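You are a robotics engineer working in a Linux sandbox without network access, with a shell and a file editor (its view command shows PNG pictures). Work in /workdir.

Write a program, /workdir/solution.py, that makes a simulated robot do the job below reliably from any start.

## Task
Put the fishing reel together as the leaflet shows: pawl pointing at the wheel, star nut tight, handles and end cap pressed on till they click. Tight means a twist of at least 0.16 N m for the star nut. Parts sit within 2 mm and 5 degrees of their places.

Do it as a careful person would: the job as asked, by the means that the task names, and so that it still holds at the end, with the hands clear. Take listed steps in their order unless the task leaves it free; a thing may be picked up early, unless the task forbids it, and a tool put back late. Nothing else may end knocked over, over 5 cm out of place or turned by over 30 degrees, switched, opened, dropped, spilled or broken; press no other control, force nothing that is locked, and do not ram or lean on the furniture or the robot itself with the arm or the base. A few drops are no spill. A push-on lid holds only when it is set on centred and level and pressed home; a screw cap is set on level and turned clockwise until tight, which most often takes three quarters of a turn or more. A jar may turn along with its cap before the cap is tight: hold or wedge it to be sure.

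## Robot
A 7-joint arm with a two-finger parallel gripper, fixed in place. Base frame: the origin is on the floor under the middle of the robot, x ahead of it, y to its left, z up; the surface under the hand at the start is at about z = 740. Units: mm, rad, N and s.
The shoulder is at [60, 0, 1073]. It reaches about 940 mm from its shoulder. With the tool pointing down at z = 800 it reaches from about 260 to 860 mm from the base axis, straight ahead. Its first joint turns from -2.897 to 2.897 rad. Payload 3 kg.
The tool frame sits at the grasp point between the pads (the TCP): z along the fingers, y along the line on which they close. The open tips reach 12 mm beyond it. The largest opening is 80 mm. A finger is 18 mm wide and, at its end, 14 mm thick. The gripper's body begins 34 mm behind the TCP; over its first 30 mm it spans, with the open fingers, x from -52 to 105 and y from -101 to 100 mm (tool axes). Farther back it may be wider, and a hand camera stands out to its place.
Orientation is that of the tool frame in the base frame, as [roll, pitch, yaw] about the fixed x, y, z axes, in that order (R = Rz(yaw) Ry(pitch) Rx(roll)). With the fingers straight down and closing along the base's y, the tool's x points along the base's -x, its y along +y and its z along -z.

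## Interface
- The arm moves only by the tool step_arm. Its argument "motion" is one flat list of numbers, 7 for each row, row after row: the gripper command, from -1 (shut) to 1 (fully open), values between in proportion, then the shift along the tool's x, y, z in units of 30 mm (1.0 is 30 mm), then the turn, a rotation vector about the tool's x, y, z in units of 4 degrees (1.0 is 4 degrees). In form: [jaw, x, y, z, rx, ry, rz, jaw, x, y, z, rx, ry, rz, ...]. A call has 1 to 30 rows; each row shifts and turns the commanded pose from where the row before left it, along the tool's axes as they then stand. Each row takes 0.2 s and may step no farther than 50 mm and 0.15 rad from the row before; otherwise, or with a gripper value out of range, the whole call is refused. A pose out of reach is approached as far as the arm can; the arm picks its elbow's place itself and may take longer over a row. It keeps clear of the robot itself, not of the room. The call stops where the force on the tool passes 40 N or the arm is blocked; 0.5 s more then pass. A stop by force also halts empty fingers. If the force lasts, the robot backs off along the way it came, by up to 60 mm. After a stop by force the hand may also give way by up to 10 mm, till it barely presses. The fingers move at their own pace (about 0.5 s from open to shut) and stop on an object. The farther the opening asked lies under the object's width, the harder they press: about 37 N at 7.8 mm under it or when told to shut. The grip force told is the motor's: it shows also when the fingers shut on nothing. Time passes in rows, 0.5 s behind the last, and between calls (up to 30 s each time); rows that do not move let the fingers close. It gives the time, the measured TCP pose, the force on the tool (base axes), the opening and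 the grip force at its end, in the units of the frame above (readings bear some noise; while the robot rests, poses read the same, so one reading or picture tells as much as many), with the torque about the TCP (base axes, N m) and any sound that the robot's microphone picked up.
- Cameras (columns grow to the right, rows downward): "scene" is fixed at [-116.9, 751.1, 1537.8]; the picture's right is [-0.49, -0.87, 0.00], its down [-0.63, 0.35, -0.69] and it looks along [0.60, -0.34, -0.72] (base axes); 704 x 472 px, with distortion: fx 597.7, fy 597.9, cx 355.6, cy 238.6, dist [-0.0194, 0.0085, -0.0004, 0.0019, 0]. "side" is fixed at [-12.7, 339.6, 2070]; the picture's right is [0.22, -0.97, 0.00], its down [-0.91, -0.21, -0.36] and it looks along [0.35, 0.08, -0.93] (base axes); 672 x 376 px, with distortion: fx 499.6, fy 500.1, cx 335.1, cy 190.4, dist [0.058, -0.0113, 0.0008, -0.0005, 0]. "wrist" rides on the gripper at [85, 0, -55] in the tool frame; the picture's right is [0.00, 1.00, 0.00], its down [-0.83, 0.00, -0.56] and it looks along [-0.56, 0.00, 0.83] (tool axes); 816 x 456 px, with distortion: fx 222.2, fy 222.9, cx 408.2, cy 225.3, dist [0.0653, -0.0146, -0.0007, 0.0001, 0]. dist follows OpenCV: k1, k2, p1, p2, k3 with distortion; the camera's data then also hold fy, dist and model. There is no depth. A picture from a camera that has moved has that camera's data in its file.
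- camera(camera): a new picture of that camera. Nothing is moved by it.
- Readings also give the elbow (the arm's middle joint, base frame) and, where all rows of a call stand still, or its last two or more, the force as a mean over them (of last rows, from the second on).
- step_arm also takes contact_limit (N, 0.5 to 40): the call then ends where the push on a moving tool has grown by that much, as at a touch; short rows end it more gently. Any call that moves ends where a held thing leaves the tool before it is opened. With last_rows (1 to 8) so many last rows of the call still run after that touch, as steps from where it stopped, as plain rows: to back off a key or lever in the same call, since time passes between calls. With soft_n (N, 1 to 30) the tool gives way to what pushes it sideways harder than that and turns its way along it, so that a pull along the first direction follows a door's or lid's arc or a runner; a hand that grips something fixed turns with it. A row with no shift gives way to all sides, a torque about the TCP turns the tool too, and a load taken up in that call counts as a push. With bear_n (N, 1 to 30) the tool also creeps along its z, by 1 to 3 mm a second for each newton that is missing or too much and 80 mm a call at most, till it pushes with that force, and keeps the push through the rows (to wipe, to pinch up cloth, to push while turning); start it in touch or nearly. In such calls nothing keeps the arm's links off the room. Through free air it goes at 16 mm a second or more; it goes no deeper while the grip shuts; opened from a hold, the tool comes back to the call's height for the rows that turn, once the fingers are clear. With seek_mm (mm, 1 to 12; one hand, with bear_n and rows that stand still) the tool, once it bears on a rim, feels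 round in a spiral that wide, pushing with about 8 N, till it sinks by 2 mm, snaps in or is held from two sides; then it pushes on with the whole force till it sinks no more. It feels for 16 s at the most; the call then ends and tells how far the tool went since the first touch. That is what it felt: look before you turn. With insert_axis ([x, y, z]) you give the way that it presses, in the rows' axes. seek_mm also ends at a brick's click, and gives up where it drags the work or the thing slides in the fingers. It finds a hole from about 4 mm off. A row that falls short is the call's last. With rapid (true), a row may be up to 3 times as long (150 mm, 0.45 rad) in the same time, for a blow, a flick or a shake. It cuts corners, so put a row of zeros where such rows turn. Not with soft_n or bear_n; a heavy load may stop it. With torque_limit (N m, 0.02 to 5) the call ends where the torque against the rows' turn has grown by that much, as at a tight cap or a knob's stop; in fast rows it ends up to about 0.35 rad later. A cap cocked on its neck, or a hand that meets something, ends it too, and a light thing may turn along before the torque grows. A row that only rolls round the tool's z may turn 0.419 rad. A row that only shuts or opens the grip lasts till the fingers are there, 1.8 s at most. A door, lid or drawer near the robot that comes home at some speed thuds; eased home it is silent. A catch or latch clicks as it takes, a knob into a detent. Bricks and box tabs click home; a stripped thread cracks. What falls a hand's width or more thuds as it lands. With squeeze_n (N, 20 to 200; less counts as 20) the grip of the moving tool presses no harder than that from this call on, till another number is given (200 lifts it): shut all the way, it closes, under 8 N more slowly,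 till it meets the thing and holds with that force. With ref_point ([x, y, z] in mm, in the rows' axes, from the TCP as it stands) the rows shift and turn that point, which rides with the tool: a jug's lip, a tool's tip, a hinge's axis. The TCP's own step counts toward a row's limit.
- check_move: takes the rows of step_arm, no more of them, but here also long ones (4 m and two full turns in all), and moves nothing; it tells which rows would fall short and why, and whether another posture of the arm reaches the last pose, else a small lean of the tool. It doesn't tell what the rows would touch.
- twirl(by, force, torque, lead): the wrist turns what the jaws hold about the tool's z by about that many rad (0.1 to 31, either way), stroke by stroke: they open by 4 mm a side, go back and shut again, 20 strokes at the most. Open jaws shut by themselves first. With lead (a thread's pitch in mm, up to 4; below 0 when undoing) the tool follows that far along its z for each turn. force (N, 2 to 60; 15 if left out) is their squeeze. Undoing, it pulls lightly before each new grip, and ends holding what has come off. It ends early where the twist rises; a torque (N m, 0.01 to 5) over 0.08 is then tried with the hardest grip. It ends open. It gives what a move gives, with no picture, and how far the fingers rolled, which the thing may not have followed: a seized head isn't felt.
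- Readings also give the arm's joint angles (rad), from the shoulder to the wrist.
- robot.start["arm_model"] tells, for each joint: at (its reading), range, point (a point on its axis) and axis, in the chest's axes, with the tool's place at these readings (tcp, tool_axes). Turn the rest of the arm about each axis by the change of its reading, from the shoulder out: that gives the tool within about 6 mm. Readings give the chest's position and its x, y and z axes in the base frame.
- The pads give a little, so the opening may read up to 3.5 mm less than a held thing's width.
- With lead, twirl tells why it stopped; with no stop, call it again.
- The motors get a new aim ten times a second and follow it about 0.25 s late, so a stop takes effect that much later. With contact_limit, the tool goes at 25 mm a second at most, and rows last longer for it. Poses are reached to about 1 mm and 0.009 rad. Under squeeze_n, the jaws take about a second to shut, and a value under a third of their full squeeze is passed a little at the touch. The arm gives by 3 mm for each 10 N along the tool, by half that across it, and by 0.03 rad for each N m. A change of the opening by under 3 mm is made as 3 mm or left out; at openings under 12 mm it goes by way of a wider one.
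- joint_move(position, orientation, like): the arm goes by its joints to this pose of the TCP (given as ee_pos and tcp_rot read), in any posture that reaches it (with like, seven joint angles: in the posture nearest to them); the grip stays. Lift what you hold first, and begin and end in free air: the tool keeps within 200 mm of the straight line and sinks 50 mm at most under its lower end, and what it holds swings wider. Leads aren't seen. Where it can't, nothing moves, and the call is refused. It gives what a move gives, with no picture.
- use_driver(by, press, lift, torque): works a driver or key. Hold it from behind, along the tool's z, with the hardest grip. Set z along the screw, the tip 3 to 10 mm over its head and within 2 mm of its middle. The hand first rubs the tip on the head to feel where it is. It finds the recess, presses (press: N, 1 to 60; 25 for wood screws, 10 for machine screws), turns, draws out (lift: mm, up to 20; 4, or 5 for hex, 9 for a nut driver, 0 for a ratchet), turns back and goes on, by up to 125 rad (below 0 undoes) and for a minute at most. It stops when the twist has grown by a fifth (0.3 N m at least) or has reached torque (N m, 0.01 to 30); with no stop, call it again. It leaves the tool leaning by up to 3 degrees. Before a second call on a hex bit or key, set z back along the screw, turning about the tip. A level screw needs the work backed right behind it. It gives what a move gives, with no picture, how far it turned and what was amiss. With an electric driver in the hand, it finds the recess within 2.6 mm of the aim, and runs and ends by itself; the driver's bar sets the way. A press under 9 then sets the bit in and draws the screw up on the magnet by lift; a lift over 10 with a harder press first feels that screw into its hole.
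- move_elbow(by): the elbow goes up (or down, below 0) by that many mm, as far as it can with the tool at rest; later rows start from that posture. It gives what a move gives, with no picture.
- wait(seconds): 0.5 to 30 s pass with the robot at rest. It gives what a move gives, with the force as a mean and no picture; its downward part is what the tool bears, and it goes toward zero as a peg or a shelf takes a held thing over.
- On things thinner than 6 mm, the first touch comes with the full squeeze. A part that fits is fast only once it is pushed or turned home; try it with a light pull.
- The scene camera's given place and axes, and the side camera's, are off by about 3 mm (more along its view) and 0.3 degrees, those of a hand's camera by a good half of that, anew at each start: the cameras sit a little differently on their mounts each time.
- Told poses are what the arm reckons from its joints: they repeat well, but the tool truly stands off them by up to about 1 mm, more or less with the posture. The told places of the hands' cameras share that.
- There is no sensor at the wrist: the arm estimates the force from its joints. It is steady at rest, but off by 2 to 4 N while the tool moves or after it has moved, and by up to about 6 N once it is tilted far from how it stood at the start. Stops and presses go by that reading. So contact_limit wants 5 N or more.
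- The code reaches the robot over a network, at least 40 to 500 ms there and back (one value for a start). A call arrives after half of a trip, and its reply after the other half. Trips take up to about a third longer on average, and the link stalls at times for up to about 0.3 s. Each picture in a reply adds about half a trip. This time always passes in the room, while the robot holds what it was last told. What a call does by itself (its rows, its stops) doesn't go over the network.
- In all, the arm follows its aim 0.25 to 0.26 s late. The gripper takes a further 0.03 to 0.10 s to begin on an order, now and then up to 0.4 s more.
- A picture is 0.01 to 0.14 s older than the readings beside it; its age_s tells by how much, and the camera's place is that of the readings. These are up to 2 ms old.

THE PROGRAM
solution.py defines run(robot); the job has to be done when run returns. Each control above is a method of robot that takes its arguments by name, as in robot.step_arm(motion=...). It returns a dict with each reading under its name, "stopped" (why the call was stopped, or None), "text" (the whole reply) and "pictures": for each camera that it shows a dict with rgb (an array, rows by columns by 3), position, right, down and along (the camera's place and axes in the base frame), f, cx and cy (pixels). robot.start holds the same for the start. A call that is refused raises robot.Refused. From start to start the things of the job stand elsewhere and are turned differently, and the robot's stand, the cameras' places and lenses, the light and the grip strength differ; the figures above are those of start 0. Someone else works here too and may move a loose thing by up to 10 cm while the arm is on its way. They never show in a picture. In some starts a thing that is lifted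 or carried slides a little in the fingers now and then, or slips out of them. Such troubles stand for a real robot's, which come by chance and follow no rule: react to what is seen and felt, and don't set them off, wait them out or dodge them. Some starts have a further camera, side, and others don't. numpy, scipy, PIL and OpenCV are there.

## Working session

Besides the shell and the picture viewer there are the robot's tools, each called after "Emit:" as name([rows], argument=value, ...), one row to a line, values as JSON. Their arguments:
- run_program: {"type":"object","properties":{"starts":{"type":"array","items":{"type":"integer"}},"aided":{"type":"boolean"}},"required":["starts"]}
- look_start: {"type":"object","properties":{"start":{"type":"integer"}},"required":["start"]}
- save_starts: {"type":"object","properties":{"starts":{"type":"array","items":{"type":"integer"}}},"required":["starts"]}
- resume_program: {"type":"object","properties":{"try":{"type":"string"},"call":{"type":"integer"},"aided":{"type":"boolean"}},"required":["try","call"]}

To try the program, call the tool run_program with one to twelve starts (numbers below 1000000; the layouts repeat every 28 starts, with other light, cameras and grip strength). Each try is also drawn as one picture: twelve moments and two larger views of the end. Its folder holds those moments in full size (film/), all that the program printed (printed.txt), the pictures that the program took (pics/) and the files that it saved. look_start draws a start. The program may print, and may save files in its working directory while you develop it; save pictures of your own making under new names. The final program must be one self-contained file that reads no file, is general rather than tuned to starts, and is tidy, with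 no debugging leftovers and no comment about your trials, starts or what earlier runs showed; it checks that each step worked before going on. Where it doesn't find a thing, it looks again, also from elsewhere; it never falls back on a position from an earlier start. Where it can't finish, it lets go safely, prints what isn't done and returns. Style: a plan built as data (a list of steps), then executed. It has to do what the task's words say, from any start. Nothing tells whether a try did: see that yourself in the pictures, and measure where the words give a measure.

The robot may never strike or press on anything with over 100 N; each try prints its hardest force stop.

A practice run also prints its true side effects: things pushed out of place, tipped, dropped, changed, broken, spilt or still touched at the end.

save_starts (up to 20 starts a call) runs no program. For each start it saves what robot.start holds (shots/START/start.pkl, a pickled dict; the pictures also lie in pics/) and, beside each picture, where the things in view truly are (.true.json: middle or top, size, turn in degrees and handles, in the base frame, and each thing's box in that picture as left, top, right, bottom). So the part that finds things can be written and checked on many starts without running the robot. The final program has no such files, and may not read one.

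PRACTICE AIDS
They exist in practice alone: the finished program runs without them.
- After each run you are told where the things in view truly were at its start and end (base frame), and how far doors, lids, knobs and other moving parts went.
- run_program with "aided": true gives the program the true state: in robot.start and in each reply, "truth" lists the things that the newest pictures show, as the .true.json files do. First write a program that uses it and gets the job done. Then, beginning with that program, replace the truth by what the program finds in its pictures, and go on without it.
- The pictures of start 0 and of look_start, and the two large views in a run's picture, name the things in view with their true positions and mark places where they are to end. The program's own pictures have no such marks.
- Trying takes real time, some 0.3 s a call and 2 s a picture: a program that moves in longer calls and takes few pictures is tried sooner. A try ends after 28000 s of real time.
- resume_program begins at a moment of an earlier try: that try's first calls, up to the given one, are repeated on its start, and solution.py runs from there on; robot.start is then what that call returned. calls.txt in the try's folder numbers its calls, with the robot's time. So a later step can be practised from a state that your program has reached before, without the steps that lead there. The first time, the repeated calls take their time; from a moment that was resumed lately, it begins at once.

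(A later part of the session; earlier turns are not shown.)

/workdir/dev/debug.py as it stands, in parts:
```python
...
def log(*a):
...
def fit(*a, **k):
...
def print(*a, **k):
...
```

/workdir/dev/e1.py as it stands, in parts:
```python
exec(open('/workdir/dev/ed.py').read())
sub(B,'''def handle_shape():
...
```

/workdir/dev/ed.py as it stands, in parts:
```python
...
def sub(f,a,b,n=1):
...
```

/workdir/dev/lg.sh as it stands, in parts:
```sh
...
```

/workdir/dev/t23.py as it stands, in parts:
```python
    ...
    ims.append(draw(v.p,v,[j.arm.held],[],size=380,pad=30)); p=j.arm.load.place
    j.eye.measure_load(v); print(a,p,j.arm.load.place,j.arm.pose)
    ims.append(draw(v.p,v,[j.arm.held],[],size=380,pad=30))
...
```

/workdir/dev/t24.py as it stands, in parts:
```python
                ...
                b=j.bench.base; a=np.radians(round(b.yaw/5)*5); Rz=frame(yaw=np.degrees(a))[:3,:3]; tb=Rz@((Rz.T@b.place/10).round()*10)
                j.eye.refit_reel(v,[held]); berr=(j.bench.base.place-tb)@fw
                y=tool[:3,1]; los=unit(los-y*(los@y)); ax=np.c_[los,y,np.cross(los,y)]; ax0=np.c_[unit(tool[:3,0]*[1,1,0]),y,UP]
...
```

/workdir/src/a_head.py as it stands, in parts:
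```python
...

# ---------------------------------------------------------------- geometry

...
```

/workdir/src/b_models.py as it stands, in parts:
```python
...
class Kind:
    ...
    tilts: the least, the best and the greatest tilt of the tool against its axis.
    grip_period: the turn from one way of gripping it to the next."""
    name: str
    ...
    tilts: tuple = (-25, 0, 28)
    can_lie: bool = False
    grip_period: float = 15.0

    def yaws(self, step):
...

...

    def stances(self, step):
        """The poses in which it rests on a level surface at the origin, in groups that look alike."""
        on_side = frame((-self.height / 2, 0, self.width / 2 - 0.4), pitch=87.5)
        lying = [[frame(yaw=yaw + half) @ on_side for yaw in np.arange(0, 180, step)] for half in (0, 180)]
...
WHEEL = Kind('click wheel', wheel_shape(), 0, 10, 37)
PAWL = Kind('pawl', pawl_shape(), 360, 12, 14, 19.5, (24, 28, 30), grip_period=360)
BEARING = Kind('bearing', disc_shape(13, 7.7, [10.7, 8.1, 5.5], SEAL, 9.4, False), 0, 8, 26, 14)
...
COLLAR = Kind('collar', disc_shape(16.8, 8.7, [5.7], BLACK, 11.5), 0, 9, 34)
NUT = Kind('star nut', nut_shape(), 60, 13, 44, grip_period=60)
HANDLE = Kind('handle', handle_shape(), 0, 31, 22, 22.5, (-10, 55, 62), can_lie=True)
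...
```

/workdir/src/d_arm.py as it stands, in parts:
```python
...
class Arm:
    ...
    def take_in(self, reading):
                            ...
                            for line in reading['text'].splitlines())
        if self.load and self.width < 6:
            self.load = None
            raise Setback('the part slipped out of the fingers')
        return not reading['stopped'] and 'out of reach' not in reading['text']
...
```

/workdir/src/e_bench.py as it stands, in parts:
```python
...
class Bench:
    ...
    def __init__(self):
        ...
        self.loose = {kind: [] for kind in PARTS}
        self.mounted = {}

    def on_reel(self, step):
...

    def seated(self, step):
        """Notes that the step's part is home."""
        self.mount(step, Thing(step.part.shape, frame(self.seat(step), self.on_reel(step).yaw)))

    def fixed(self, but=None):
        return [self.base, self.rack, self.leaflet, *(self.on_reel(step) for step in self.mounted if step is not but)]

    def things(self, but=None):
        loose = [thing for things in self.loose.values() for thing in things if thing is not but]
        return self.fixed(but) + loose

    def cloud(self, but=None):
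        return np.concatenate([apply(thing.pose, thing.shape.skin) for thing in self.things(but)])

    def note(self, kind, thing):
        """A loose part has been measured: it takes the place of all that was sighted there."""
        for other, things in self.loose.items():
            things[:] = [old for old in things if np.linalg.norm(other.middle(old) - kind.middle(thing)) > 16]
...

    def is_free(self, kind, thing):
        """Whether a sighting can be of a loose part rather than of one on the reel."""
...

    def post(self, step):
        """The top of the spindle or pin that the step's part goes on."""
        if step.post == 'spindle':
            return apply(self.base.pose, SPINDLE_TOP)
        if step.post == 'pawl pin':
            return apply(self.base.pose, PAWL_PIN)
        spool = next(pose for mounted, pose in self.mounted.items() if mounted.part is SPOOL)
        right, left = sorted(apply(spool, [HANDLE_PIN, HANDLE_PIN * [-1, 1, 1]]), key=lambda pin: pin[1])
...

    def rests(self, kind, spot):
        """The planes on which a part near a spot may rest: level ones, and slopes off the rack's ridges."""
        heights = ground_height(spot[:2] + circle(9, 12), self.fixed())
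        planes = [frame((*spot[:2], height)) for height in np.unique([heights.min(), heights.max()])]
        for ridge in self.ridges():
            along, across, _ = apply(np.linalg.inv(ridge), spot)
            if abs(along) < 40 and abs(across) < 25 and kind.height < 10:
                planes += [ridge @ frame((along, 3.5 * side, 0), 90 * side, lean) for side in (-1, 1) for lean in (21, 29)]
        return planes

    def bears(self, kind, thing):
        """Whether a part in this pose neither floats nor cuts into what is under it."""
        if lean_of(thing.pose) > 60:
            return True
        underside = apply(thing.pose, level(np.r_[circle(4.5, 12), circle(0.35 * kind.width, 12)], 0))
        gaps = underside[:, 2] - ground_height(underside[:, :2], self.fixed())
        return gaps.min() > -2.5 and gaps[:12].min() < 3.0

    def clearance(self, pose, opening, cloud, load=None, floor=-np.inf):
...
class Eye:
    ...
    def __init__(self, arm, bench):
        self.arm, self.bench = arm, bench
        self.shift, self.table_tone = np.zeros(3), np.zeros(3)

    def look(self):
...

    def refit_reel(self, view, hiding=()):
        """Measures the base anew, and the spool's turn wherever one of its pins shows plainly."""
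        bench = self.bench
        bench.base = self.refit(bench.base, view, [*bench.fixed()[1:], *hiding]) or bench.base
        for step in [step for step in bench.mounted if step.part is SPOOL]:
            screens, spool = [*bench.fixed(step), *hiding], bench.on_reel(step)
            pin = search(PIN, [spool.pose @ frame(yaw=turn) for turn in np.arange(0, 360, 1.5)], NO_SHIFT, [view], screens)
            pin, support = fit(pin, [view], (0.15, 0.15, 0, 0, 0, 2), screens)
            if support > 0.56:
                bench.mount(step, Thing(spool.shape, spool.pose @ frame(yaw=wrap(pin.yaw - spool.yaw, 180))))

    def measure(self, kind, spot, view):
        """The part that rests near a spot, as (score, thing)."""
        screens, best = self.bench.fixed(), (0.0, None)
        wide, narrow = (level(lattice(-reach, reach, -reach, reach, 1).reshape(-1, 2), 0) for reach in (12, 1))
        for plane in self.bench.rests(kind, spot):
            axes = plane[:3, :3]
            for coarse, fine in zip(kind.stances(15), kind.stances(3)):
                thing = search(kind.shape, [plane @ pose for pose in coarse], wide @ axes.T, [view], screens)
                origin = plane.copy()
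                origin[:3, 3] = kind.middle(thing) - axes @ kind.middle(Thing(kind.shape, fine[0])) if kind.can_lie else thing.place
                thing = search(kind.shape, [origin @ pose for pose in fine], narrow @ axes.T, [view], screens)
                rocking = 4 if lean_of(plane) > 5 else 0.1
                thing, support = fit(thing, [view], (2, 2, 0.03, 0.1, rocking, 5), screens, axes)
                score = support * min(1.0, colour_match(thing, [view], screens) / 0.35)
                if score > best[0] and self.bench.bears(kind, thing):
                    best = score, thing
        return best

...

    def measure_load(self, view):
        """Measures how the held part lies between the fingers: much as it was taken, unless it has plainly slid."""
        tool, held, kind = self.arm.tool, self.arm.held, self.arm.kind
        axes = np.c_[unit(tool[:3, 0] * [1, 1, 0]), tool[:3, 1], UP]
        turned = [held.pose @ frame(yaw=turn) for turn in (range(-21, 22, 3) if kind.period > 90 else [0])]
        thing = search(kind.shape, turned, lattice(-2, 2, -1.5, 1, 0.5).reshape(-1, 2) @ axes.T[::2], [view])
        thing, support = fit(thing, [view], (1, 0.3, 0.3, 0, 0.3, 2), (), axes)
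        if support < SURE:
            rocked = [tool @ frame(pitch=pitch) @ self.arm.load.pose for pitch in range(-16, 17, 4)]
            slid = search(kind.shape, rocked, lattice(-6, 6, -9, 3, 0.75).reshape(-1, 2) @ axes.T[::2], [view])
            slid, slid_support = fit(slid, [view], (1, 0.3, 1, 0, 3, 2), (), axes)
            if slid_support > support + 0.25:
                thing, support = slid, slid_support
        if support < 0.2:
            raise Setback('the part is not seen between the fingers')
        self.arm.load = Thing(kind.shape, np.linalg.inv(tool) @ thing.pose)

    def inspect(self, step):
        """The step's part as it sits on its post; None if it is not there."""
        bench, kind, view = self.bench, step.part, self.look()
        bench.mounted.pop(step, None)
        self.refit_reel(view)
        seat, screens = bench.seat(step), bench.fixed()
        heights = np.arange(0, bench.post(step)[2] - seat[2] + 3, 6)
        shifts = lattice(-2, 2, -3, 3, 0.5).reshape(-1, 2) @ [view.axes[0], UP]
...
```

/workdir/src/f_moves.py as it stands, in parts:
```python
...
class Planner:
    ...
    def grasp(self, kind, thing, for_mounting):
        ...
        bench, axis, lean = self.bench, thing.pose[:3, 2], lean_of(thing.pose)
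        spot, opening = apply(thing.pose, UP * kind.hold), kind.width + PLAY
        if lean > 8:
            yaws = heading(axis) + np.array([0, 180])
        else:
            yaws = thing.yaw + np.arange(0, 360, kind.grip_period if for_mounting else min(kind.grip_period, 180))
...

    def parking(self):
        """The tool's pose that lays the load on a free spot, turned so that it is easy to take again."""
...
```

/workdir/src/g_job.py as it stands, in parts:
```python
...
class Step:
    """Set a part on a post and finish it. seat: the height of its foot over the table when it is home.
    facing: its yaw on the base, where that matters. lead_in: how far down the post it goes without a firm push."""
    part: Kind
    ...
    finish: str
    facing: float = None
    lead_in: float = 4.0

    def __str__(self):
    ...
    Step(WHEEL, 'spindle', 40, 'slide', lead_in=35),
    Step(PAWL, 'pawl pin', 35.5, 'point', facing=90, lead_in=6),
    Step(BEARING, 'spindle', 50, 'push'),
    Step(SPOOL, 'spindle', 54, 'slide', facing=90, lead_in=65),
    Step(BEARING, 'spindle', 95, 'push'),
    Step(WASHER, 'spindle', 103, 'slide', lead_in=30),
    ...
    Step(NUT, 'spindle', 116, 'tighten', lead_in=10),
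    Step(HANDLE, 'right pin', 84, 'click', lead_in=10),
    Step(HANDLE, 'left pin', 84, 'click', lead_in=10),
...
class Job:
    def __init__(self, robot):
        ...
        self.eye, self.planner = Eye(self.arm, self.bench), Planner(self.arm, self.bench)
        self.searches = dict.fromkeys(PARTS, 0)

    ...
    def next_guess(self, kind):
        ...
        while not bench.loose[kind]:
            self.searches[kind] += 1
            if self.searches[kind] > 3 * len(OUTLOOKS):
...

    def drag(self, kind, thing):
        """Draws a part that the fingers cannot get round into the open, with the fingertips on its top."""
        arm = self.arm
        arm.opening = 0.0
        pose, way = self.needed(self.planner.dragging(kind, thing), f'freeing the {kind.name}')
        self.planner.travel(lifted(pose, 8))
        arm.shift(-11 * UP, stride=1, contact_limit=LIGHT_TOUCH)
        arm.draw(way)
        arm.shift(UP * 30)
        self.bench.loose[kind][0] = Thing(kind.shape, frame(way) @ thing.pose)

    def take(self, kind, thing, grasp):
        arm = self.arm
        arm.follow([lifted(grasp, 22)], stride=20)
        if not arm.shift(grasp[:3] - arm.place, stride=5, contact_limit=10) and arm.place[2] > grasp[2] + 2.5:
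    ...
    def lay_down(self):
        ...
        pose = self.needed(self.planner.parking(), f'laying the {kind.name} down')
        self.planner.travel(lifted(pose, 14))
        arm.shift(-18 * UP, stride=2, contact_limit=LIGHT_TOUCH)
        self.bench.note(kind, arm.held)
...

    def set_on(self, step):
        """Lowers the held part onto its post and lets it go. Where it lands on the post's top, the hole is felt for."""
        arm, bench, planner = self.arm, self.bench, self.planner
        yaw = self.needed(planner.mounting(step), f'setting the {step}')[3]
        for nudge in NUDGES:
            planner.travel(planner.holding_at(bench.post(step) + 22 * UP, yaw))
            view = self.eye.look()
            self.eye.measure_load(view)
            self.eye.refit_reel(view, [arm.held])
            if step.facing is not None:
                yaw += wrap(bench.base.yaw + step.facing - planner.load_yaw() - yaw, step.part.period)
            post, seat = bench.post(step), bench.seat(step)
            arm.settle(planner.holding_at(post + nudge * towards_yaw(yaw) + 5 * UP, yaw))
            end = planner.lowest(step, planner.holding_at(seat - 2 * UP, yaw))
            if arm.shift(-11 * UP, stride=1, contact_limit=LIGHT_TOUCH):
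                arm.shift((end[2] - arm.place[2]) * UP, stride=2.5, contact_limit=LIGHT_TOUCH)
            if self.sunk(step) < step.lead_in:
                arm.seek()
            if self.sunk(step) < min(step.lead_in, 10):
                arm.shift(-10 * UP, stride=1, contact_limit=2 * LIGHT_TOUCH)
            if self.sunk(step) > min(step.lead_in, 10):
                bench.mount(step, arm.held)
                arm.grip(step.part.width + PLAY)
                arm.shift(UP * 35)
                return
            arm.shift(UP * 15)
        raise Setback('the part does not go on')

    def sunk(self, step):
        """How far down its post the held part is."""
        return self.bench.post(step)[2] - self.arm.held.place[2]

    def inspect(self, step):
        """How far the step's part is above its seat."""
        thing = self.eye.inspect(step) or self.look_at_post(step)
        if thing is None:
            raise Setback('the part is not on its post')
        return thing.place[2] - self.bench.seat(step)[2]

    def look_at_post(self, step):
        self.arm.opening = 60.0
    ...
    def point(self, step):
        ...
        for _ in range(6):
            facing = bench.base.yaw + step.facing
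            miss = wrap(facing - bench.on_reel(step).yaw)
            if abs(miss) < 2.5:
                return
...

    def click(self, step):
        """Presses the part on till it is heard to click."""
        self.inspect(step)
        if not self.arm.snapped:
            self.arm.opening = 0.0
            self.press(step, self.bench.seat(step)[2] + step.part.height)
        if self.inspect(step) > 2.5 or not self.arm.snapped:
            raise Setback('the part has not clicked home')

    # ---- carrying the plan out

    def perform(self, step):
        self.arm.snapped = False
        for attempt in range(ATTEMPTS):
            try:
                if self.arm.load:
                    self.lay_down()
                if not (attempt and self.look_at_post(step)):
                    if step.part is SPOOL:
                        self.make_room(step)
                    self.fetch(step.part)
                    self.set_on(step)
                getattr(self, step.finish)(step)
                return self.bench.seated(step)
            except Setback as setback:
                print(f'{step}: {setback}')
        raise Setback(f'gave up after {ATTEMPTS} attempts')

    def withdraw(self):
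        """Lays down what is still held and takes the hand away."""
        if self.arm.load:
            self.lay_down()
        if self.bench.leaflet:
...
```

```bash
cd /workdir/dev && cat t11.py t16.py; W=170 ./lg.sh 025_start44 1 1 "took\|load prior" | head -40
```

```text
exec(open('/workdir/dev/lib.py').read())
K={k.name.split()[-1]:k for k in PARTS}
res={k:[] for k in K}; false={k:[] for k in K}; t0=time.time(); n=0
rng=np.random.default_rng(0)
for s,m,v,B in dataset('018',list(K)):
    b=Bench(); b.base=Thing(BASE.shape,B); b.rack=Thing(RACK.shape,B@frame((40,220,0))); b.leaflet=Thing(LEAFLET.shape,B@frame((170,0,0)))
    e=Eye(None,b); t=nearest_truth(m)
    if t is None: continue
    k=K[m['tag']]; c=np.array(t['centre'],float); spot=c+rng.uniform(-5,5,3)*[1,1,0]
    if k is PAWL: spot=spot-6.5*towards_yaw(t['yaw']-180)
    q,th=e.measure(k,spot,v); n+=1
    if th is None: res[m['tag']].append('None'); continue
    cc=apply(th.pose,[6.5 if k is PAWL else 0,0,{SPOOL:47}.get(k,k.height)/2]); d=cc-c
    dy=wrap(heading(th.pose[:3,2])-t['yaw']-180) if k is HANDLE else wrap(th.yaw-t['yaw']-180,k.period) if k.period else 0
    res[m['tag']].append(f"{q*100:.0f}/{np.linalg.norm(d):.1f}"+(f"/y{dy:.0f}" if abs(dy)>2 else '')+(f"/L{lean_of(th.pose):.0f}v{t['tilt']}" if k is not HANDLE and (t['tilt']>2 or lean_of(th.pose)>2) else ''))
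    if n%3==0:
        for k2 in K:
            if k2!=m['tag'] and k2!='spool':
                q2,_=e.measure(K[k2],c,v)
                if q2>.2: false[k2].append(f"{m['tag']}{q2*100:.0f}")
for k in K: print(k,' '.join(res[k]),'\n    FALSE',false[k])
print(n,time.time()-t0)
# offline: does a grasp, a mounting and a pressing pose exist for every part in every layout?
exec(open('/workdir/dev/lib.py').read())
L=pickle.load(open('dev/layouts.pkl','rb')); K={k.name.split()[-1]:k for k in PARTS}
def put(j,pose):
    T=tool_frame(pose); j.arm.reading=dict(ee_pos=pose[:3],tcp_rot=Rotation.from_matrix(T[:3,:3]).as_euler('xyz'),gripper_width=30); j.arm.reading['joint angles']=[0]*6+[np.radians(heading(pose)-pose[3])]
def world(s):
    B,Lf=L[s]; T=truth(s); sy=heading(B[:,0]); R=frame(yaw=sy)
    loc=np.array([apply(np.linalg.inv(R),t['centre']) for t in T if t['name'].split()[-1] in('bearing','washer')])
    pos=(np.r_[np.median(loc[:,0]),loc[:,1].mean(),0]-[40,220,0])/10; B=frame(apply(R,pos.round()*10)+740*UP,sy)
    j=Job.__new__(Job); j.arm=FakeArm(dict(reading={},opening=80,load=None)); b=j.bench=Bench(); j.planner=Planner(j.arm,b)
    b.base=Thing(BASE.shape,B); b.rack=Thing(RACK.shape,B@frame((40,220,0))); b.leaflet=Thing(LEAFLET.shape,Lf)
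    b.table_outline=apply(B,level(rectangle(-330,300,-400,400),0))[:,:2].astype(np.float32)
    for t in T:
        k=K[t['name'].split()[-1]]; P=truepose(t)
        if k in (BEARING,WASHER) and t['tilt']>5:
            l=apply(np.linalg.inv(b.rack.pose),t['centre']); r=50*round(l[1]/50); side=np.sign(l[1]-r)
            pl=b.rack.pose@frame((l[0],r+3.5*side,15),90*side,t['tilt']); c=apply(np.linalg.inv(pl),t['centre']); P=pl@frame((c[0],c[1],0))
        b.loose[k].append(Thing(k.shape,P))
    put(j,np.r_[470*towards_yaw(heading(B[:,3]))+1030*UP,heading(B[:,3]),0]); return j
def hold(j,k,th,g):
    put(j,g); j.arm.load=Thing(k.shape,np.linalg.inv(j.arm.tool)@th.pose); j.bench.loose[k].remove(th); put(j,lifted(g,20))
for s in eval(sys.argv[1]):
    t0=time.time(); j=world(s); b=j.bench; out=[]
    for step in PLAN:
        k=step.part; th=b.loose[k][0]; j.arm.opening=k.width+PLAY; o=k.name.split()[-1][:3]
        g=j.planner.grasp(k,th,True)
        for _ in range(3):
            if g is None and j.planner.grasp(k,th,False) is None:
                vw=j.planner.viewing(k.middle(th)); j.arm.opening=0; d=j.planner.dragging(k,th); o+=f' DRAG {apply(np.linalg.inv(b.base.pose),th.place)[:2].round()} view {vw is not None and not b.hides(vw,k.middle(th))} {d and (d[0][3:].round(),(d[1]@b.base.pose[:3,:3]).round())}'; j.arm.opening=k.width+PLAY
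                if d is None: break
                th=b.loose[k][0]=Thing(k.shape,frame(d[1])@th.pose); g=j.planner.grasp(k,th,True)
        if g is None:
            g=j.planner.grasp(k,th,False); o+=' RESTAGE'
            if g is not None:
                hold(j,k,th,g); p=j.planner.parking(); put(j,p); th=j.arm.held; b.note(k,th); j.arm.load=None; put(j,lifted(p,30)); g=j.planner.grasp(k,th,True)
        if g is None:
            out.append(o+f' FAIL {apply(np.linalg.inv(b.base.pose),th.place)[:2].round()}'); b.loose[k].remove(th)
        else:
            gap=b.clearance(g,k.width+PLAY,b.cloud(th),floor=k.middle(th)[2]+2)
            hold(j,k,th,g); m=j.planner.mounting(step)
            if m is None: o+=' NOMOUNT'
            else: put(j,lifted(m,40))
            if 'R' in o or 'NO' in o or gap<6 or j.arm.stretch(g)>680: out.append(o+f' t{g[4]:.0f} g{gap:.0f} s{j.arm.stretch(g):.0f}')
            if s==27: print(step,g,m)
        j.arm.load=None; b.mounted[step]=np.eye(4); post=b.post(step) if step.post!='x' else 0
        b.mount(step,Thing(k.shape,frame((*post[:2],740+step.seat),b.base.yaw+(step.facing or 0))))
        if s in (27,5,10,24) or k is BEARING:
            j.arm.opening=15 if step.post=='spindle' and k is not CAP else 0
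            p=j.planner.pressing(step,740+step.seat+k.height)
            if p is None: out.append('NOPRESS '+o)
            if s==27: print('    press',p)
    print(s,'|'.join(out),f'({time.time()-t0:.0f}s)',flush=True)
 34 p10 79s STEP 1 pawl on the pawl pin
 34 p10 79s plan grasp None (True,)
 34 p10 79s plan grasp None (False,)
 35 p10 79s plan viewing [472.2 428.9 821. 30. 0. ] 
 37 p11 83s measure pawl 0.88 [474.7 424.2 746. ] lean 0 ERR [-0.3 -0.8 -0. ] tilt 0 dyaw -0.0 yaw -111
 37 p11 83s plan grasp None (True,)
 37 p11 83s plan grasp None (False,)
 38 p11 83s plan dragging (array([472.1, 430.1, 763.6, 40. , 0. ]), array([-42.4, -42.4, 0. ])) 
 40 p11 91s [472.4 430.6 764.3] F [0.5 1.5 0.6] w 0.0 12: TOUCH 
 42 p11 97s plan grasp None (True,)
 43 p11 97s plan grasp [429.6 387.7 759.5 114. 0. ] (False,)
 45 p12 102s measure pawl 0.68 [434.4 384.5 746. ] lean 0 ERR [ 0.4 -1.5 0. ] tilt 0 dyaw -0.9 yaw -111
 45 p12 102s plan grasp None (True,)
 46 p12 102s plan grasp [431.9 390.4 759.5 113.1 -0. ] (False,)
 51 p12 109s plan parking [450. 350. 758.8 150. 0.1] 
 53 p12 115s [449.4 350. 758.5] F [ 0.3 0. -0.2] w 13.2 10: TOUCH 
 53 p12 115s release [-166.6 -93.5 -45.8]
 56 p12 118s plan grasp [449.8 349.7 759.2 -30.7 27.8] (True,)
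 58 p13 125s measure pawl 0.81 [454.2 347.4 746. ] lean 0 ERR [0.2 0.4 0. ] tilt 0 dyaw -0.9 yaw -75
 59 p13 125s plan grasp [448.6 350.8 759.5 -30.9 28. ] (True,)
 64 p13 132s plan mounting [616.5 443.1 795.7 134.6 27.8] 
 65 p13 136s [506.6 382.1 848.6] F [ 1. 0.4 -0.7] w 0.0 12: the held thing left the tool ['heard: thud'] 
 65 p13 136s PRINT pawl on the pawl pin: the part slipped out of the fingers
 66 p13 136s plan viewing [616.4 443.2 936.5 30. 0. ] 
 68 p14 139s base [586.6 472.9 740. ] 44.7 []
 68 p14 139s inspect 0.24 None None
 74 p17 151s sight {'pawl': [[520.0, 370.0, 740.0]]}
 75 p17 151s plan grasp [519.7 369.9 759.1 133.3 28. ] (True,)
 77 p18 158s measure pawl 0.24 [518.7 375.3 746. ] lean 0 ERR [ 1.7 -0.7 1. ] tilt 90 dyaw -20.5 yaw 73
 77 p18 158s measure pawl 0.2 [518.3 375.9 746. ] lean 0 ERR [ 1.3 -0.1 1. ] tilt 90 dyaw -21.3 yaw 73
 84 p21 175s sight {'pawl': [[521.0, 368.0, 741.0]]}
 85 p21 175s plan grasp [520.6 368. 760.2 137.9 28. ] (True,)
 87 p22 182s measure pawl 0.31 [518.6 375. 746. ] lean 0 ERR [ 1.6 -1. 1. ] tilt 90 dyaw -19.8 yaw 73
 87 p22 182s measure pawl 0.3 [518.7 374.7 746. ] lean 0 ERR [ 1.7 -1.3 1. ] tilt 90 dyaw -19.8 yaw 73
 92 p24 197s sight {'pawl': [[518.0, 370.0, 738.0]]}
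 93 p24 197s plan grasp [518.1 370.4 757.7 101.1 28. ] (True,)
 95 p25 203s measure pawl 0.29 [516.7 364.4 746. ] lean 0 ERR [ -0.3 -11.6 1. ] tilt 90 dyaw 118.6 yaw 73
 95 p25 203s measure pawl 0.29 [516.5 364.3 746. ] lean 0 ERR [ -0.5 -11.7 1. ] tilt 90 dyaw 118.6 yaw 73
101 p28 217s sight {'pawl': [[520.0, 369.0, 740.0]]}
102 p28 217s plan grasp [520.3 369.3 759.4 146.4 26. ] (True,)
```

```bash
cd /workdir/dev && cat > e2.py <<'E'
exec(open('/workdir/dev/ed.py').read())
# ---- models
sub(B,'''    grip_period: the turn from one way of gripping it to the next."""''','''    can_lie: whether it can be taken from its side. flank: the bearing of the side on which it would lie.
    grip_period: the turn from one way of gripping it to the next."""''')
sub(B,'''    can_lie: bool = False
''','''    can_lie: bool = False
    flank: float = 0.0
''')
method(B,'stances','''
    def stances(self, step, fallen=False):
        """The poses in which it rests on a level surface at the origin, in groups that look alike."""
        on_side = frame((-self.height / 2, 0, self.width / 2 - 0.4), pitch=88) @ frame(yaw=-self.flank)
        lying = [[frame(yaw=yaw + half) @ on_side for yaw in np.arange(0, 180, step)] for half in (0, 180)]
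        return [[frame(yaw=yaw) for yaw in self.yaws(step)]] + (lying if self.can_lie or fallen else [])

    def leanings(self):
        """The poses in which it is propped on an edge, with its rim on a level surface."""
        return [frame(UP * self.width / 2 * np.sin(np.radians(lean)), way, lean) @ frame(yaw=yaw)
                for lean in range(10, 41, 5) for way in range(0, 360, 15) for yaw in self.yaws(15)]
''')
sub(B,"(24, 28, 30), grip_period=360)","(24, 28, 30), flank=69.5, grip_period=360)")
sub(B,"60, 13, 44, grip_period=60)","60, 13, 44, flank=30, grip_period=60)")
# ---- bench
sub(E,'''        self.mounted = {}
''','''        self.mounted, self.home, self.fallen = {}, [], set()
''')
method(E,'seated','''
    def seated(self, step):
        """Notes that the step's part is home."""
        yaw = self.on_reel(step).yaw
        if step.facing is not None:
            yaw -= step.part.period * round(self.turn_of(step, 360) / step.part.period)
        self.mount(step, Thing(step.part.shape, frame(self.seat(step), yaw)))
        self.home += [step] * (step not in self.home)

    def turn_of(self, step, period):
        """How far the step's part is turned from the way that it is to face."""
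        return wrap(self.on_reel(step).yaw - self.base.yaw - step.facing, period)

    @property
    def spool_step(self):
        return next((step for step in self.home if step.part is SPOOL), None)
''')
method(E,'post','''
    def post(self, step):
        """The top of the spindle or pin that the step's part goes on."""
        if step.post in HANDLE_PINS:
            return apply(self.on_reel(self.spool_step).pose, HANDLE_PINS[step.post])
        return apply(self.base.pose, SPINDLE_TOP if step.post == 'spindle' else PAWL_PIN)
''')
method(E,'rests','''
    def rests(self, kind, spot):
        """The poses in which a part near a spot may rest, in groups that look alike."""
        heights = ground_height(spot[:2] + np.r_[circle(5, 6), circle(11, 12), circle(17, 18)], self.fixed())
        groups = [(height, poses) for height in np.unique(heights.round(1)) for poses in kind.stances(15, kind in self.fallen)]
        if np.ptp(heights) > 3 and kind.width > 2 * kind.height:
            groups.append((heights.min(), kind.leanings()))
        return [[frame((*spot[:2], height)) @ pose for pose in poses] for height, poses in groups]
''')
method(E,'bears','''
    def bears(self, kind, thing):
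        """Whether a part in this pose neither cuts into what is under it nor would fall."""
        points = apply(thing.pose, np.r_[kind.shape.skin, level(circle(kind.width / 2 - 1, 40), 0)])
        gaps = points[:, 2] - ground_height(points[:, :2], self.fixed())
        feet = (points[gaps < 2.5, :2] - kind.middle(thing)[:2]).astype(np.float32)
        return np.percentile(gaps, 8) > -2.5 and len(feet) > 0 and cv2.pointPolygonTest(cv2.convexHull(feet), (0, 0), True) > -5
''')
sub(E,'''        self.shift, self.table_tone = np.zeros(3), np.zeros(3)
''','''        self.shift, self.table_tone, self.base_fits = np.zeros(3), np.zeros(3), 0
''')
method(E,'refit_reel','''
    def refit_reel(self, view, hiding=()):
        """Measures the base anew. One view tells little of the distance, so that is averaged over all."""
        bench = self.bench
        base = self.refit(bench.base, view, [*bench.fixed()[1:], *hiding])
        ahead = towards_yaw(self.arm.pose[3])
        if base:
            self.base_fits += 1
            farther = (base.place - bench.base.place) @ ahead
            bench.base = Thing(base.shape, frame(-ahead * farther * (1 - 1 / self.base_fits)) @ base.pose)
        if bench.spool_step and self.arm.pose[4] < 30:
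            self.refit_spool(view, hiding, ahead)

    def refit_spool(self, view, hiding, ahead):
        """Measures the spool's turn by its pins and the handles that are home on them."""
        bench, spool = self.bench, self.bench.on_reel(self.bench.spool_step)
        handles = [step for step in bench.home if step.post in HANDLE_PINS]
        screens = [*hiding, *(bench.on_reel(step) for step in bench.mounted if step not in (*handles, bench.spool_step))]
        marks, shifts = marks_shape(*(step.post for step in handles)), np.outer(np.arange(-3, 3.1, 1), ahead)
        for reach, least in ((4, 0.45), (88, 0.5)):
            turned = [spool.pose @ frame(yaw=turn) for turn in np.arange(-reach, reach + 1)]
            found, support = fit(search(marks, turned, shifts, [view], screens), [view], (0.5, 0.5, 0, 0, 0, 2), screens)
            if support > least:
                bench.mount(bench.spool_step, Thing(spool.shape, frame(spool.place, found.yaw)))
                for step in handles:
                    bench.seated(step)
                return
''')
method(E,'measure','''
    def measure(self, kind, spot, view):
        """The part that rests near a spot, as (score, thing)."""
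        screens, best = self.bench.fixed(), (0.0, None)
        wide, narrow = (level(lattice(-reach, reach, -reach, reach, 1).reshape(-1, 2), 0) for reach in (12, 1))
        for poses in self.bench.rests(kind, spot):
            thing = search(kind.shape, poses, wide, [view], screens)
            middle = kind.middle(thing)
            turned = [frame(middle, turn) @ frame(-middle) @ thing.pose for turn in range(-9, 10, 3)]
            rocking = 2.5 if 5 < lean_of(thing.pose) < 60 else 0.1
            thing, support = fit(search(kind.shape, turned, narrow, [view], screens), [view], (2, 2, 0.03, rocking, rocking, 5), screens)
            score = support * min(1.0, colour_match(thing, [view], screens) / 0.35)
            if score > best[0] and self.bench.bears(kind, thing):
                best = score, thing
        return best
''')
method(E,'measure_load','''
    def measure_load(self, view):
        """Measures how the held part lies between the fingers: much as it was, unless it has plainly slid or swung.
        Tells whether it was seen."""
        tool, held, kind = self.arm.tool, self.arm.held, self.arm.kind
        axes = np.c_[unit(tool[:3, 0] * [1, 1, 0]), tool[:3, 1], UP]
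        turned = [held.pose @ frame(yaw=turn) for turn in (range(-21, 22, 3) if kind.period > 90 else [0])]
        thing = search(kind.shape, turned, np.outer(np.arange(-3, 3.1, 0.5), UP), [view])
        thing, support = fit(thing, [view], (0.3, 0.3, 2, 0, 1, 2), (), axes)
        middle = frame(kind.middle(held)) @ np.block([[axes, np.zeros((3, 1))], [0, 0, 0, 1]])
        swung = [middle @ frame(pitch=pitch) @ np.linalg.inv(middle) @ held.pose for pitch in range(-40, 41, 4)]
        slid = search(kind.shape, swung, lattice(-6, 6, -9, 4.5, 0.75).reshape(-1, 2) @ axes.T[::2], [view])
        slid, slid_support = fit(slid, [view], (1, 0.3, 1, 0, 3, 2), (), axes)
        if slid_support > support + 0.2:
            thing, support = slid, slid_support
        if support > 0.25:
            self.arm.load = Thing(kind.shape, np.linalg.inv(tool) @ thing.pose)
        return support > 0.25
''')
sub(E,'''        bench.mounted.pop(step, None)
        self.refit_reel(view)
''','''        self.refit_reel(view)
        bench.mounted.pop(step, None)
''')
E
python3 e2.py; cd /workdir; time python3 dev/t11.py
```

```text
spool 81/1.1 88/0.9 64/1.4 40/0.6/y56 78/0.6 93/0.7 61/2.3 79/1.7 68/0.7 84/1.5 74/0.6 86/1.0 
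    FALSE []
wheel 58/0.4 56/1.0 65/1.6 73/0.9 62/0.3 61/1.2 48/1.8 50/2.6 51/1.3 55/0.9 61/0.7 57/0.8 63/1.4 
    FALSE ['spool25', 'washer22', 'spool21', 'spool24']
pawl 84/0.8 88/1.7 86/0.9 86/1.2 87/2.2 83/1.0 89/1.2 87/1.2 71/1.4 82/0.4 89/1.4 84/0.6 74/0.6 
    FALSE ['bearing21']
bearing 92/0.9 90/1.1 92/1.2 94/1.1 50/2.3/L31v30 93/1.8/L28v30 85/1.7 93/1.1 86/0.7 73/1.6 86/0.4 79/0.9 87/2.5 94/2.7 94/3.0/L29v28 79/3.3/L26v28 95/1.8 88/1.4 94/0.9 93/1.0 91/1.4 92/1.7 93/1.6 94/1.7 82/0.1 71/1.3 83/0.6 76/1.1 90/0.5 80/1.1 
    FALSE []
washer 24/1.9/L0v27 26/2.0/L0v27 83/1.6 81/0.9 83/1.1/L28v26 74/1.0/L26v26 92/2.5/L29v27 90/3.4/L26v27 91/1.4 90/1.2 90/2.6/L27v27 80/2.4/L27v27 86/0.5 84/1.3 
    FALSE []
collar 75/1.5 84/1.5 82/0.6 79/0.9 73/2.3 84/2.4 73/0.9 83/0.8 73/1.4 82/1.5 81/0.7 85/1.8 85/2.0 
    FALSE ['nut22']
nut 50/1.9 61/1.3 87/1.0 92/1.4 93/0.8 95/1.1 94/1.4 92/2.1 94/0.8 94/0.5 91/1.3 95/1.4 92/0.7 96/1.5 92/0.9 91/1.6 
    FALSE ['collar22']
handle 70/1.4 67/0.6 77/0.8 78/1.1 64/1.2 69/1.1 63/1.6 78/1.3 66/0.8 79/1.0 69/0.4 83/0.7 80/1.6 81/1.2 81/1.1 72/1.2 73/1.3 76/1.2 81/0.9 68/1.1 83/1.6 76/1.2 72/1.4 61/0.2 68/0.8 76/0.9 77/0.4 82/0.9 71/1.2 72/0.6 68/1.1 
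    FALSE ['nut28', 'nut22', 'nut26', 'bearing20', 'nut21', 'nut23']
cap 82/1.6 81/0.6 75/1.4 77/1.4 80/0.7 84/1.4 79/1.6 79/1.0 71/2.1 75/2.1 82/1.1 84/1.5 77/0.8 84/0.7 74/1.7 
    FALSE ['bearing21', 'washer31', 'wheel30', 'spool32', 'wheel28', 'spool36', 'wheel32', 'washer33', 'spool38', 'wheel30', 'bearing31', 'washer35', 'spool22', 'wheel26', 'spool29']
157 170.9505968093872
real	2m51.402s
user	2m58.635s
sys	0m8.078s
```

```bash
cd /workdir && cat > dev/t28.py <<'E'
exec(open('/workdir/dev/lib.py').read())
K={k.name.split()[-1]:k for k in PARTS}; ims=[]
for s,m,v,B in dataset('018',['washer','bearing']):
    b=Bench(); b.base=Thing(BASE.shape,B); b.rack=Thing(RACK.shape,B@frame((40,220,0))); b.leaflet=Thing(LEAFLET.shape,B@frame((170,0,0)))
    e=Eye(None,b); t=nearest_truth(m)
    if t is None or t['tilt']<5: continue
    k=K[m['tag']]; c=np.array(t['centre'],float); log=[]
    ob=b.bears; b.bears=lambda kk,th:(log.append((th,ob(kk,th))),log[-1][1])[1]
    q,th=e.measure(k,c+[3,-2,0],v); th=log[-1][0]
    print(s,m['tag'],round(q,2),apply(np.linalg.inv(b.rack.pose),c),[(apply(np.linalg.inv(b.rack.pose),k.middle(x)).round(1).tolist(),round(lean_of(x.pose)),round(wrap(heading(x.pose[:3,2])-b.rack.yaw)),ok) for x,ok in log][-1])
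    ims.append(draw(v.p,v,[th],[],size=250,pad=14))
sheet(ims,5)
E
python3 dev/t28.py
```

```text
12 washer 0.22 [14.  5. 17.] ([17.4, 3.5, 11.3], 34, 105, np.False_)
12 washer 0.23 [14.  5. 17.] ([18.4, 8.0, 8.1], 27, 99, np.False_)
16 bearing 0.5 [-0.16 43.14 18.  ] ([-2.3, 43.4, 17.4], 32, -90, True)
16 bearing 0.93 [-0.16 43.14 18.  ] ([-0.8, 42.3, 16.5], 28, -91, True)
2 washer 0.84 [ 4.08  4.96 16.  ] ([4.3, 5.3, 16.7], 29, 91, True)
2 washer 0.74 [ 4.08  4.96 16.  ] ([5.0, 5.1, 15.6], 26, 90, True)
22 bearing 0.92 [  0. -42.  18.] ([2.7, -44.7, 16.5], 28, 99, True)
22 bearing 0.79 [  0. -42.  18.] ([2.9, -41.3, 16.6], 26, 93, True)
22 washer 0.92 [ 8.  5. 17.] ([10.1, 3.7, 16.8], 29, 94, True)
22 washer 0.9 [ 8.  5. 17.] ([10.8, 6.5, 15.6], 26, 91, True)
3 washer 0.9 [ 6.  5. 17.] ([6.9, 4.1, 16.8], 28, 92, True)
3 washer 0.8 [ 6.  5. 17.] ([7.9, 5.1, 15.6], 27, 91, True)
```

View /workdir/viz/a.png

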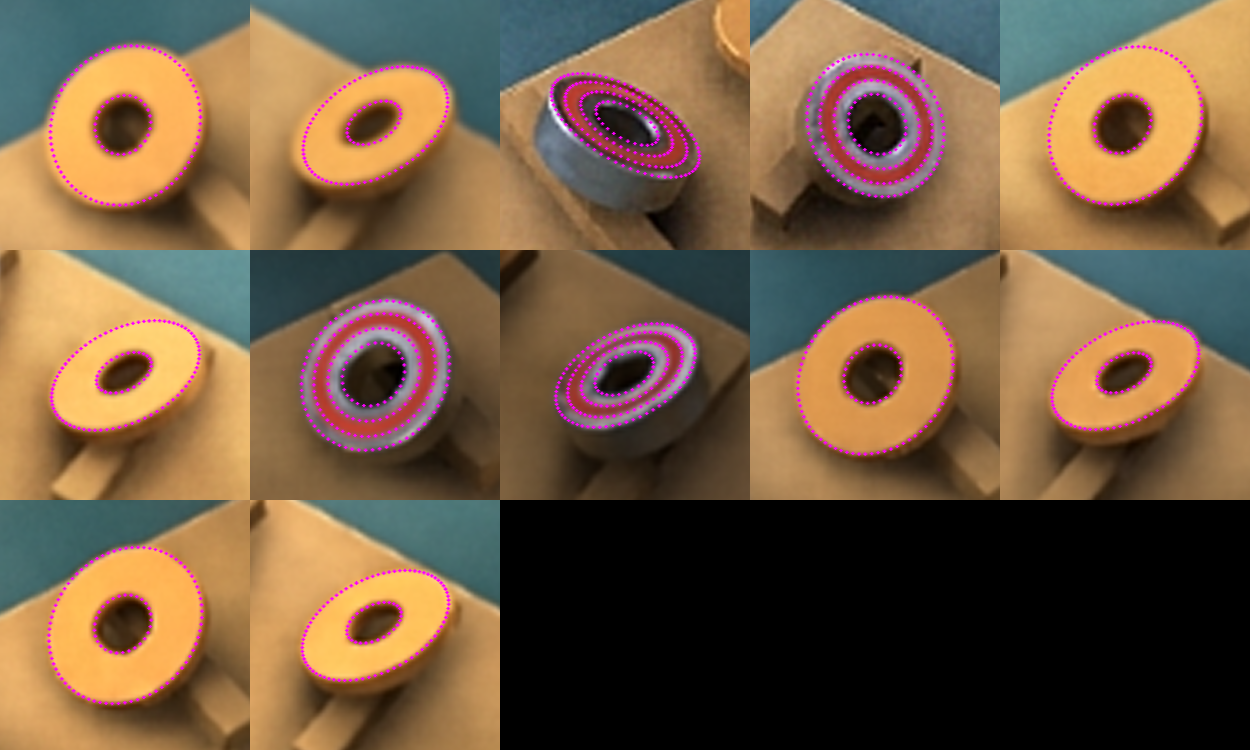

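```bash
cd /workdir/dev && cat > e3.py <<'E'
exec(open('/workdir/dev/ed.py').read())
sub(B,'pitch=88)','pitch=87.5)')
method(E,'rests','''
    def rests(self, kind, spot):
        """The ways in which a part near a spot may rest, as (height of the ground, poses that look alike)."""
        heights = np.unique(ground_height(spot[:2] + np.r_[circle(5, 6), circle(11, 12), circle(17, 18)], self.fixed()).round(1))
        propped = [(height, kind.leanings()) for height in heights[:-1] if kind.width > 2 * kind.height]
        return [(height, poses) for height in heights for poses in kind.stances(15, kind in self.fallen)] + propped
''')
method(E,'measure','''
    def measure(self, kind, spot, view):
        """The part that rests near a spot, as (score, thing)."""
        screens, best = self.bench.fixed(), (0.0, None)
        wide, narrow = (level(lattice(-reach, reach, -reach, reach, 1).reshape(-1, 2), 0) for reach in (12, 1))
        for height, poses in self.bench.rests(kind, spot):
            thing = search(kind.shape, [frame((*spot[:2], height)) @ pose for pose in poses], wide, [view], screens)
            middle, lean = kind.middle(thing), lean_of(thing.pose)
            turns = kind.yaws(3) if lean < 5 else range(-9, 10, 3)
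            thing = search(kind.shape, [frame(middle, turn) @ frame(-middle) @ thing.pose for turn in turns], narrow, [view], screens)
            rocking = 2.5 if 5 < lean < 60 else 0.1
            thing, support = fit(thing, [view], (2, 2, 0.03, rocking, rocking, 5), screens)
            sight, afloat = thing.place - view.eye, apply(thing.pose, kind.shape.skin)[:, 2].min() - height
            thing.pose[:3, 3] -= sight * afloat / sight[2]
            score = support * min(1.0, colour_match(thing, [view], screens) / 0.35)
            if score > best[0] and self.bench.bears(kind, thing):
                best = score, thing
        return best
''')
# ---- arm
sub(D,'''        if self.load and self.width < 6:
            self.load = None
            raise Setback('the part slipped out of the fingers')''','''        if self.load and self.width < 6:
            slip, self.load = Slip(self.kind, self.held.place), None
            raise slip''')
sub(A,'''# ---------------------------------------------------------------- geometry''','''class Slip(Setback):
    def __init__(self, kind, place):
        super().__init__(f'the {kind.name} slipped out of the fingers')
        self.kind, self.place = kind, place


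# ---------------------------------------------------------------- geometry''')
# ---- planner
sub(F,'''        spot, opening = apply(thing.pose, UP * kind.hold), kind.width + PLAY
''','''        spot, opening = apply(thing.pose, UP * kind.hold), kind.width + PLAY
        if lean > 60 and not kind.can_lie:
            return None
''')
sub(F,'''    def parking(self):''','''    def toppling(self, kind, thing):
        """The shut fingertips' pose on the upper edge of a part that stands on its side, and the way that pulls it over."""
        bench, cloud = self.bench, self.bench.cloud(thing)
        top = np.r_[kind.middle(thing)[:2], apply(thing.pose, kind.shape.skin)[:, 2].max()]
        sides = np.outer((1, -1), unit(thing.pose[:3, 2] * [1, 1, 0]))
        for side in sides[np.argsort(-bench.room(top + 25 * sides, thing))]:
            edge, way = top + side * (kind.height / 2 - 3), side * (kind.height / 2 + 0.6 * kind.width)
            options = [(abs(tilt) / 8, tool_pose([9 * sign, 0, 12], edge, yaw, tilt * sign)) for sign in (1, -1) for tilt in (8, 18, 28)
                       for yaw in self.arm.yaws_at(edge, heading(side * sign) + np.arange(-15, 16, 15))]
            pose = self.roomiest(options, 0, np.r_[cloud, cloud - way], top[2] - 5)
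            if pose is not None:
                return pose, way
        return None

    def parking(self):''')
# ---- job
method(G,'drag','''
    def drag(self, kind, thing):
        """With the fingertips on its top, pulls a part over that stands on its side, or draws a hemmed-in one into the open."""
        arm, planner = self.arm, self.planner
        arm.opening = 0.0
        toppling = planner.toppling(kind, thing) if lean_of(thing.pose) > 60 and not kind.can_lie else None
        pose, way = self.needed(toppling or planner.dragging(kind, thing), f'freeing the {kind.name}')
        planner.travel(lifted(pose, 8))
        arm.settle(lifted(pose, 6))
        arm.shift(-9 * UP, stride=1, contact_limit=LIGHT_TOUCH)
        arm.draw(way)
        arm.shift(UP * 30)
        self.bench.loose[kind][0] = Thing(kind.shape, frame(way) @ thing.pose)
''')
sub(G,'''        self.planner.travel(lifted(pose, 14))
        arm.shift(-18 * UP, stride=2, contact_limit=LIGHT_TOUCH)''','''        self.planner.travel(lifted(pose, 22))
        arm.shift(-26 * UP, stride=2, contact_limit=LIGHT_TOUCH)''')
method(G,'set_on','''
    def set_on(self, step):
        """Lowers the held part onto its post and lets it go. Where it lands on the post's top, the hole is felt for."""
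        arm, bench, planner = self.arm, self.bench, self.planner
        yaw = self.needed(planner.mounting(step), f'setting the {step}')[3]
        for nudge in NUDGES:
            planner.travel(planner.holding_at(bench.post(step) + 22 * UP, yaw))
            view = self.eye.look()
            if not self.eye.measure_load(view) or lean_of(arm.held.pose) > 14:
                raise Setback('the part has swung round between the fingers')
            self.eye.refit_reel(view, [arm.held])
            if step.facing is not None:
                yaw += wrap(bench.base.yaw + step.facing - planner.load_yaw() - yaw, step.part.period)
            arm.settle(planner.holding_at(bench.post(step) + nudge * towards_yaw(yaw) + 5 * UP, yaw))
            self.thread(step, planner.lowest(step, planner.holding_at(bench.seat(step) - 2 * UP, yaw))[2])
            if self.is_threaded(step):
                bench.mount(step, arm.held)
                arm.grip(step.part.width + PLAY)
                arm.shift(UP * 35)
                return
            arm.shift(UP * (self.sunk(step) + 15), stride=5)
        raise Setback('the part does not go on')

    def thread(self, step, lowest):
        """Lets the held part down gently, to that height of the tool at most."""
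        arm = self.arm
        if arm.shift(-11 * UP, stride=1, contact_limit=LIGHT_TOUCH):
            arm.shift((lowest - arm.place[2]) * UP, stride=2.5, contact_limit=LIGHT_TOUCH)
        if self.sunk(step) < step.lead_in:
            arm.seek()
        if 1.8 < self.sunk(step) < 6:
            arm.shift(-10 * UP, stride=1, contact_limit=2.5 * LIGHT_TOUCH)

    def is_threaded(self, step):
        """Whether the held part has gone down round its post, and not beside it."""
        if self.sunk(step) < min(step.lead_in, 10):
            return False
        seen = self.eye.measure_load(self.eye.look())
        held = self.arm.held
        return seen and lean_of(held.pose) < 14 and np.linalg.norm((held.place - self.bench.post(step))[:2]) < 6
''')
sub(G,"Step(BEARING, 'spindle', 50, 'push')","Step(BEARING, 'spindle', 50, 'push', lead_in=2.5)")
sub(G,"Step(BEARING, 'spindle', 95, 'push')","Step(BEARING, 'spindle', 95, 'push', lead_in=2.5)")
sub(G,"    facing: float = None\n    lead_in: float = 4.0","    lead_in: float\n    facing: float = None")
sub(G,"""facing: its yaw on the base, where that matters. lead_in: how far down the post it goes without a firm push.""","""lead_in: how far down the post it goes without a firm push. facing: its yaw on the base, where that matters.""")
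sub(G,"facing=90, lead_in=6)","lead_in=6, facing=90)")
sub(G,"facing=90, lead_in=65)","lead_in=65, facing=90)")
sub(G,"84, 'click'","84, 'crank'",0)
method(G,'click','''
    def click(self, step):
        """Presses the part on till it is heard to click."""
        self.inspect(step)
        if not self.arm.snapped:
            self.arm.opening = 0.0
            self.press(step, self.bench.seat(step)[2] + step.part.height)
        if self.inspect(step) > 3 or not self.arm.snapped:
            raise Setback('the part has not clicked home')

    def crank(self, step):
        """Clicks a handle on, and by it turns the spool back where that has crept round."""
        arm, bench = self.arm, self.bench
        self.click(step)
        bench.seated(step)
        for _ in range(4):
            self.eye.refit_reel(self.eye.look())
            turn = bench.turn_of(bench.spool_step, 180)
            if abs(turn) < 2.5:
                return
            arm.opening = step.part.width + PLAY
            spot = bench.seat(step) + UP * step.part.hold
            options = [(0, np.r_[spot, yaw, 0]) for yaw in arm.yaws_at(spot, range(0, 360, 15))]
            grasp = self.needed(self.planner.roomiest(options, arm.opening, bench.cloud(step), spot[2] - 12), 'turning the spool')
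            self.planner.travel(lifted(grasp, 30))
            arm.settle(grasp)
            arm.grip(0)
            arm.follow([np.r_[apply(frame(bench.base.place, back), arm.place - bench.base.place), grasp[3:]]
                        for back in np.linspace(0, -turn, int(abs(turn) / 4) + 2)[1:]], stride=2)
            arm.grip(step.part.width + PLAY)
            arm.shift(UP * 45)
        raise Setback('the spool does not stay turned as the leaflet shows')
''')
sub(G,'''            facing = bench.base.yaw + step.facing
            miss = wrap(facing - bench.on_reel(step).yaw)
''','''            facing, miss = bench.base.yaw + step.facing, -bench.turn_of(step, 360)
''')
method(G,'perform','''
    def perform(self, step):
        arm, bench = self.arm, self.bench
        arm.snapped, self.searches = False, 0
        for _ in range(ATTEMPTS):
            try:
                if arm.load:
                    self.lay_down()
                if not (step in bench.mounted and self.look_at_post(step)):
                    if step.part is SPOOL:
                        self.make_room(step)
                    self.fetch(step.part)
                    self.set_on(step)
                getattr(self, step.finish)(step)
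                return bench.seated(step)
            except Setback as setback:
                print(f'{step}: {setback}')
                if isinstance(setback, Slip):
                    bench.dropped(setback.kind, setback.place)
        raise Setback(f'gave up after {ATTEMPTS} attempts')
''')
sub(G,"self.searches = dict.fromkeys(PARTS, 0)","self.searches = 0")
sub(G,"self.searches[kind]","self.searches",0)
sub(E,'''    def is_free(self''','''    def dropped(self, kind, place):
        """A part has fallen from a place: it is sought under there first, and may have landed on its side."""
        self.fallen.add(kind)
        self.loose[kind].insert(0, Thing(kind.shape, frame((*place[:2], ground_height(place[None, :2], self.fixed())[0]))))

    def is_free(self''')
E
python3 e3.py; cd ..; python3 dev/t28.py; grep -n "def inspect" -A16 src/e_bench.py
```

```text
12 washer 0.91 [14.  5. 17.] ([13.9, 6.0, 16.3], 28, 94, True)
12 washer 0.9 [14.  5. 17.] ([13.3, 5.3, 16.2], 28, 91, True)
16 bearing 0.5 [-0.16 43.14 18.  ] ([-2.5, 43.5, 17.7], 32, -90, True)
16 bearing 0.93 [-0.16 43.14 18.  ] ([-1.1, 42.1, 17.1], 28, -91, True)
2 washer 0.84 [ 4.08  4.96 16.  ] ([4.5, 5.2, 16.5], 29, 91, True)
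2 washer 0.74 [ 4.08  4.96 16.  ] ([4.8, 5.0, 15.9], 26, 90, True)
22 bearing 0.92 [  0. -42.  18.] ([2.2, -44.4, 17.2], 28, 99, True)
22 bearing 0.79 [  0. -42.  18.] ([2.8, -41.4, 16.8], 26, 93, True)
22 washer 0.92 [ 8.  5. 17.] ([10.4, 3.5, 16.4], 29, 94, True)
22 washer 0.9 [ 8.  5. 17.] ([10.6, 6.4, 15.9], 26, 91, True)
3 washer 0.9 [ 6.  5. 17.] ([7.2, 3.8, 16.3], 28, 92, True)
3 washer 0.8 [ 6.  5. 17.] ([7.7, 5.0, 15.9], 27, 91, True)
238:    def inspect(self, step):
239-        """The step's part as it sits on its post; None if it is not there."""
240-        bench, kind, view = self.bench, step.part, self.look()
241-        self.refit_reel(view)
242-        bench.mounted.pop(step, None)
243-        seat, screens = bench.seat(step), bench.fixed()
244-        heights = np.arange(0, bench.post(step)[2] - seat[2] + 3, 6)
245-        shifts = lattice(-2, 2, -3, 3, 0.5).reshape(-1, 2) @ [view.axes[0], UP]
246-        poses = [frame(seat + UP * height, yaw) for height in heights for yaw in kind.yaws(3)]
247-        thing, support = fit(search(kind.shape, poses, shifts, [view], screens), [view], (0.2, 0.2, 2, 1, 1, 5), screens)
248-        if support * min(1.0, colour_match(thing, [view], screens) / 0.35) < LIKELY:
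249-            return None
250-        bench.mount(step, thing)
251-        return thing
```

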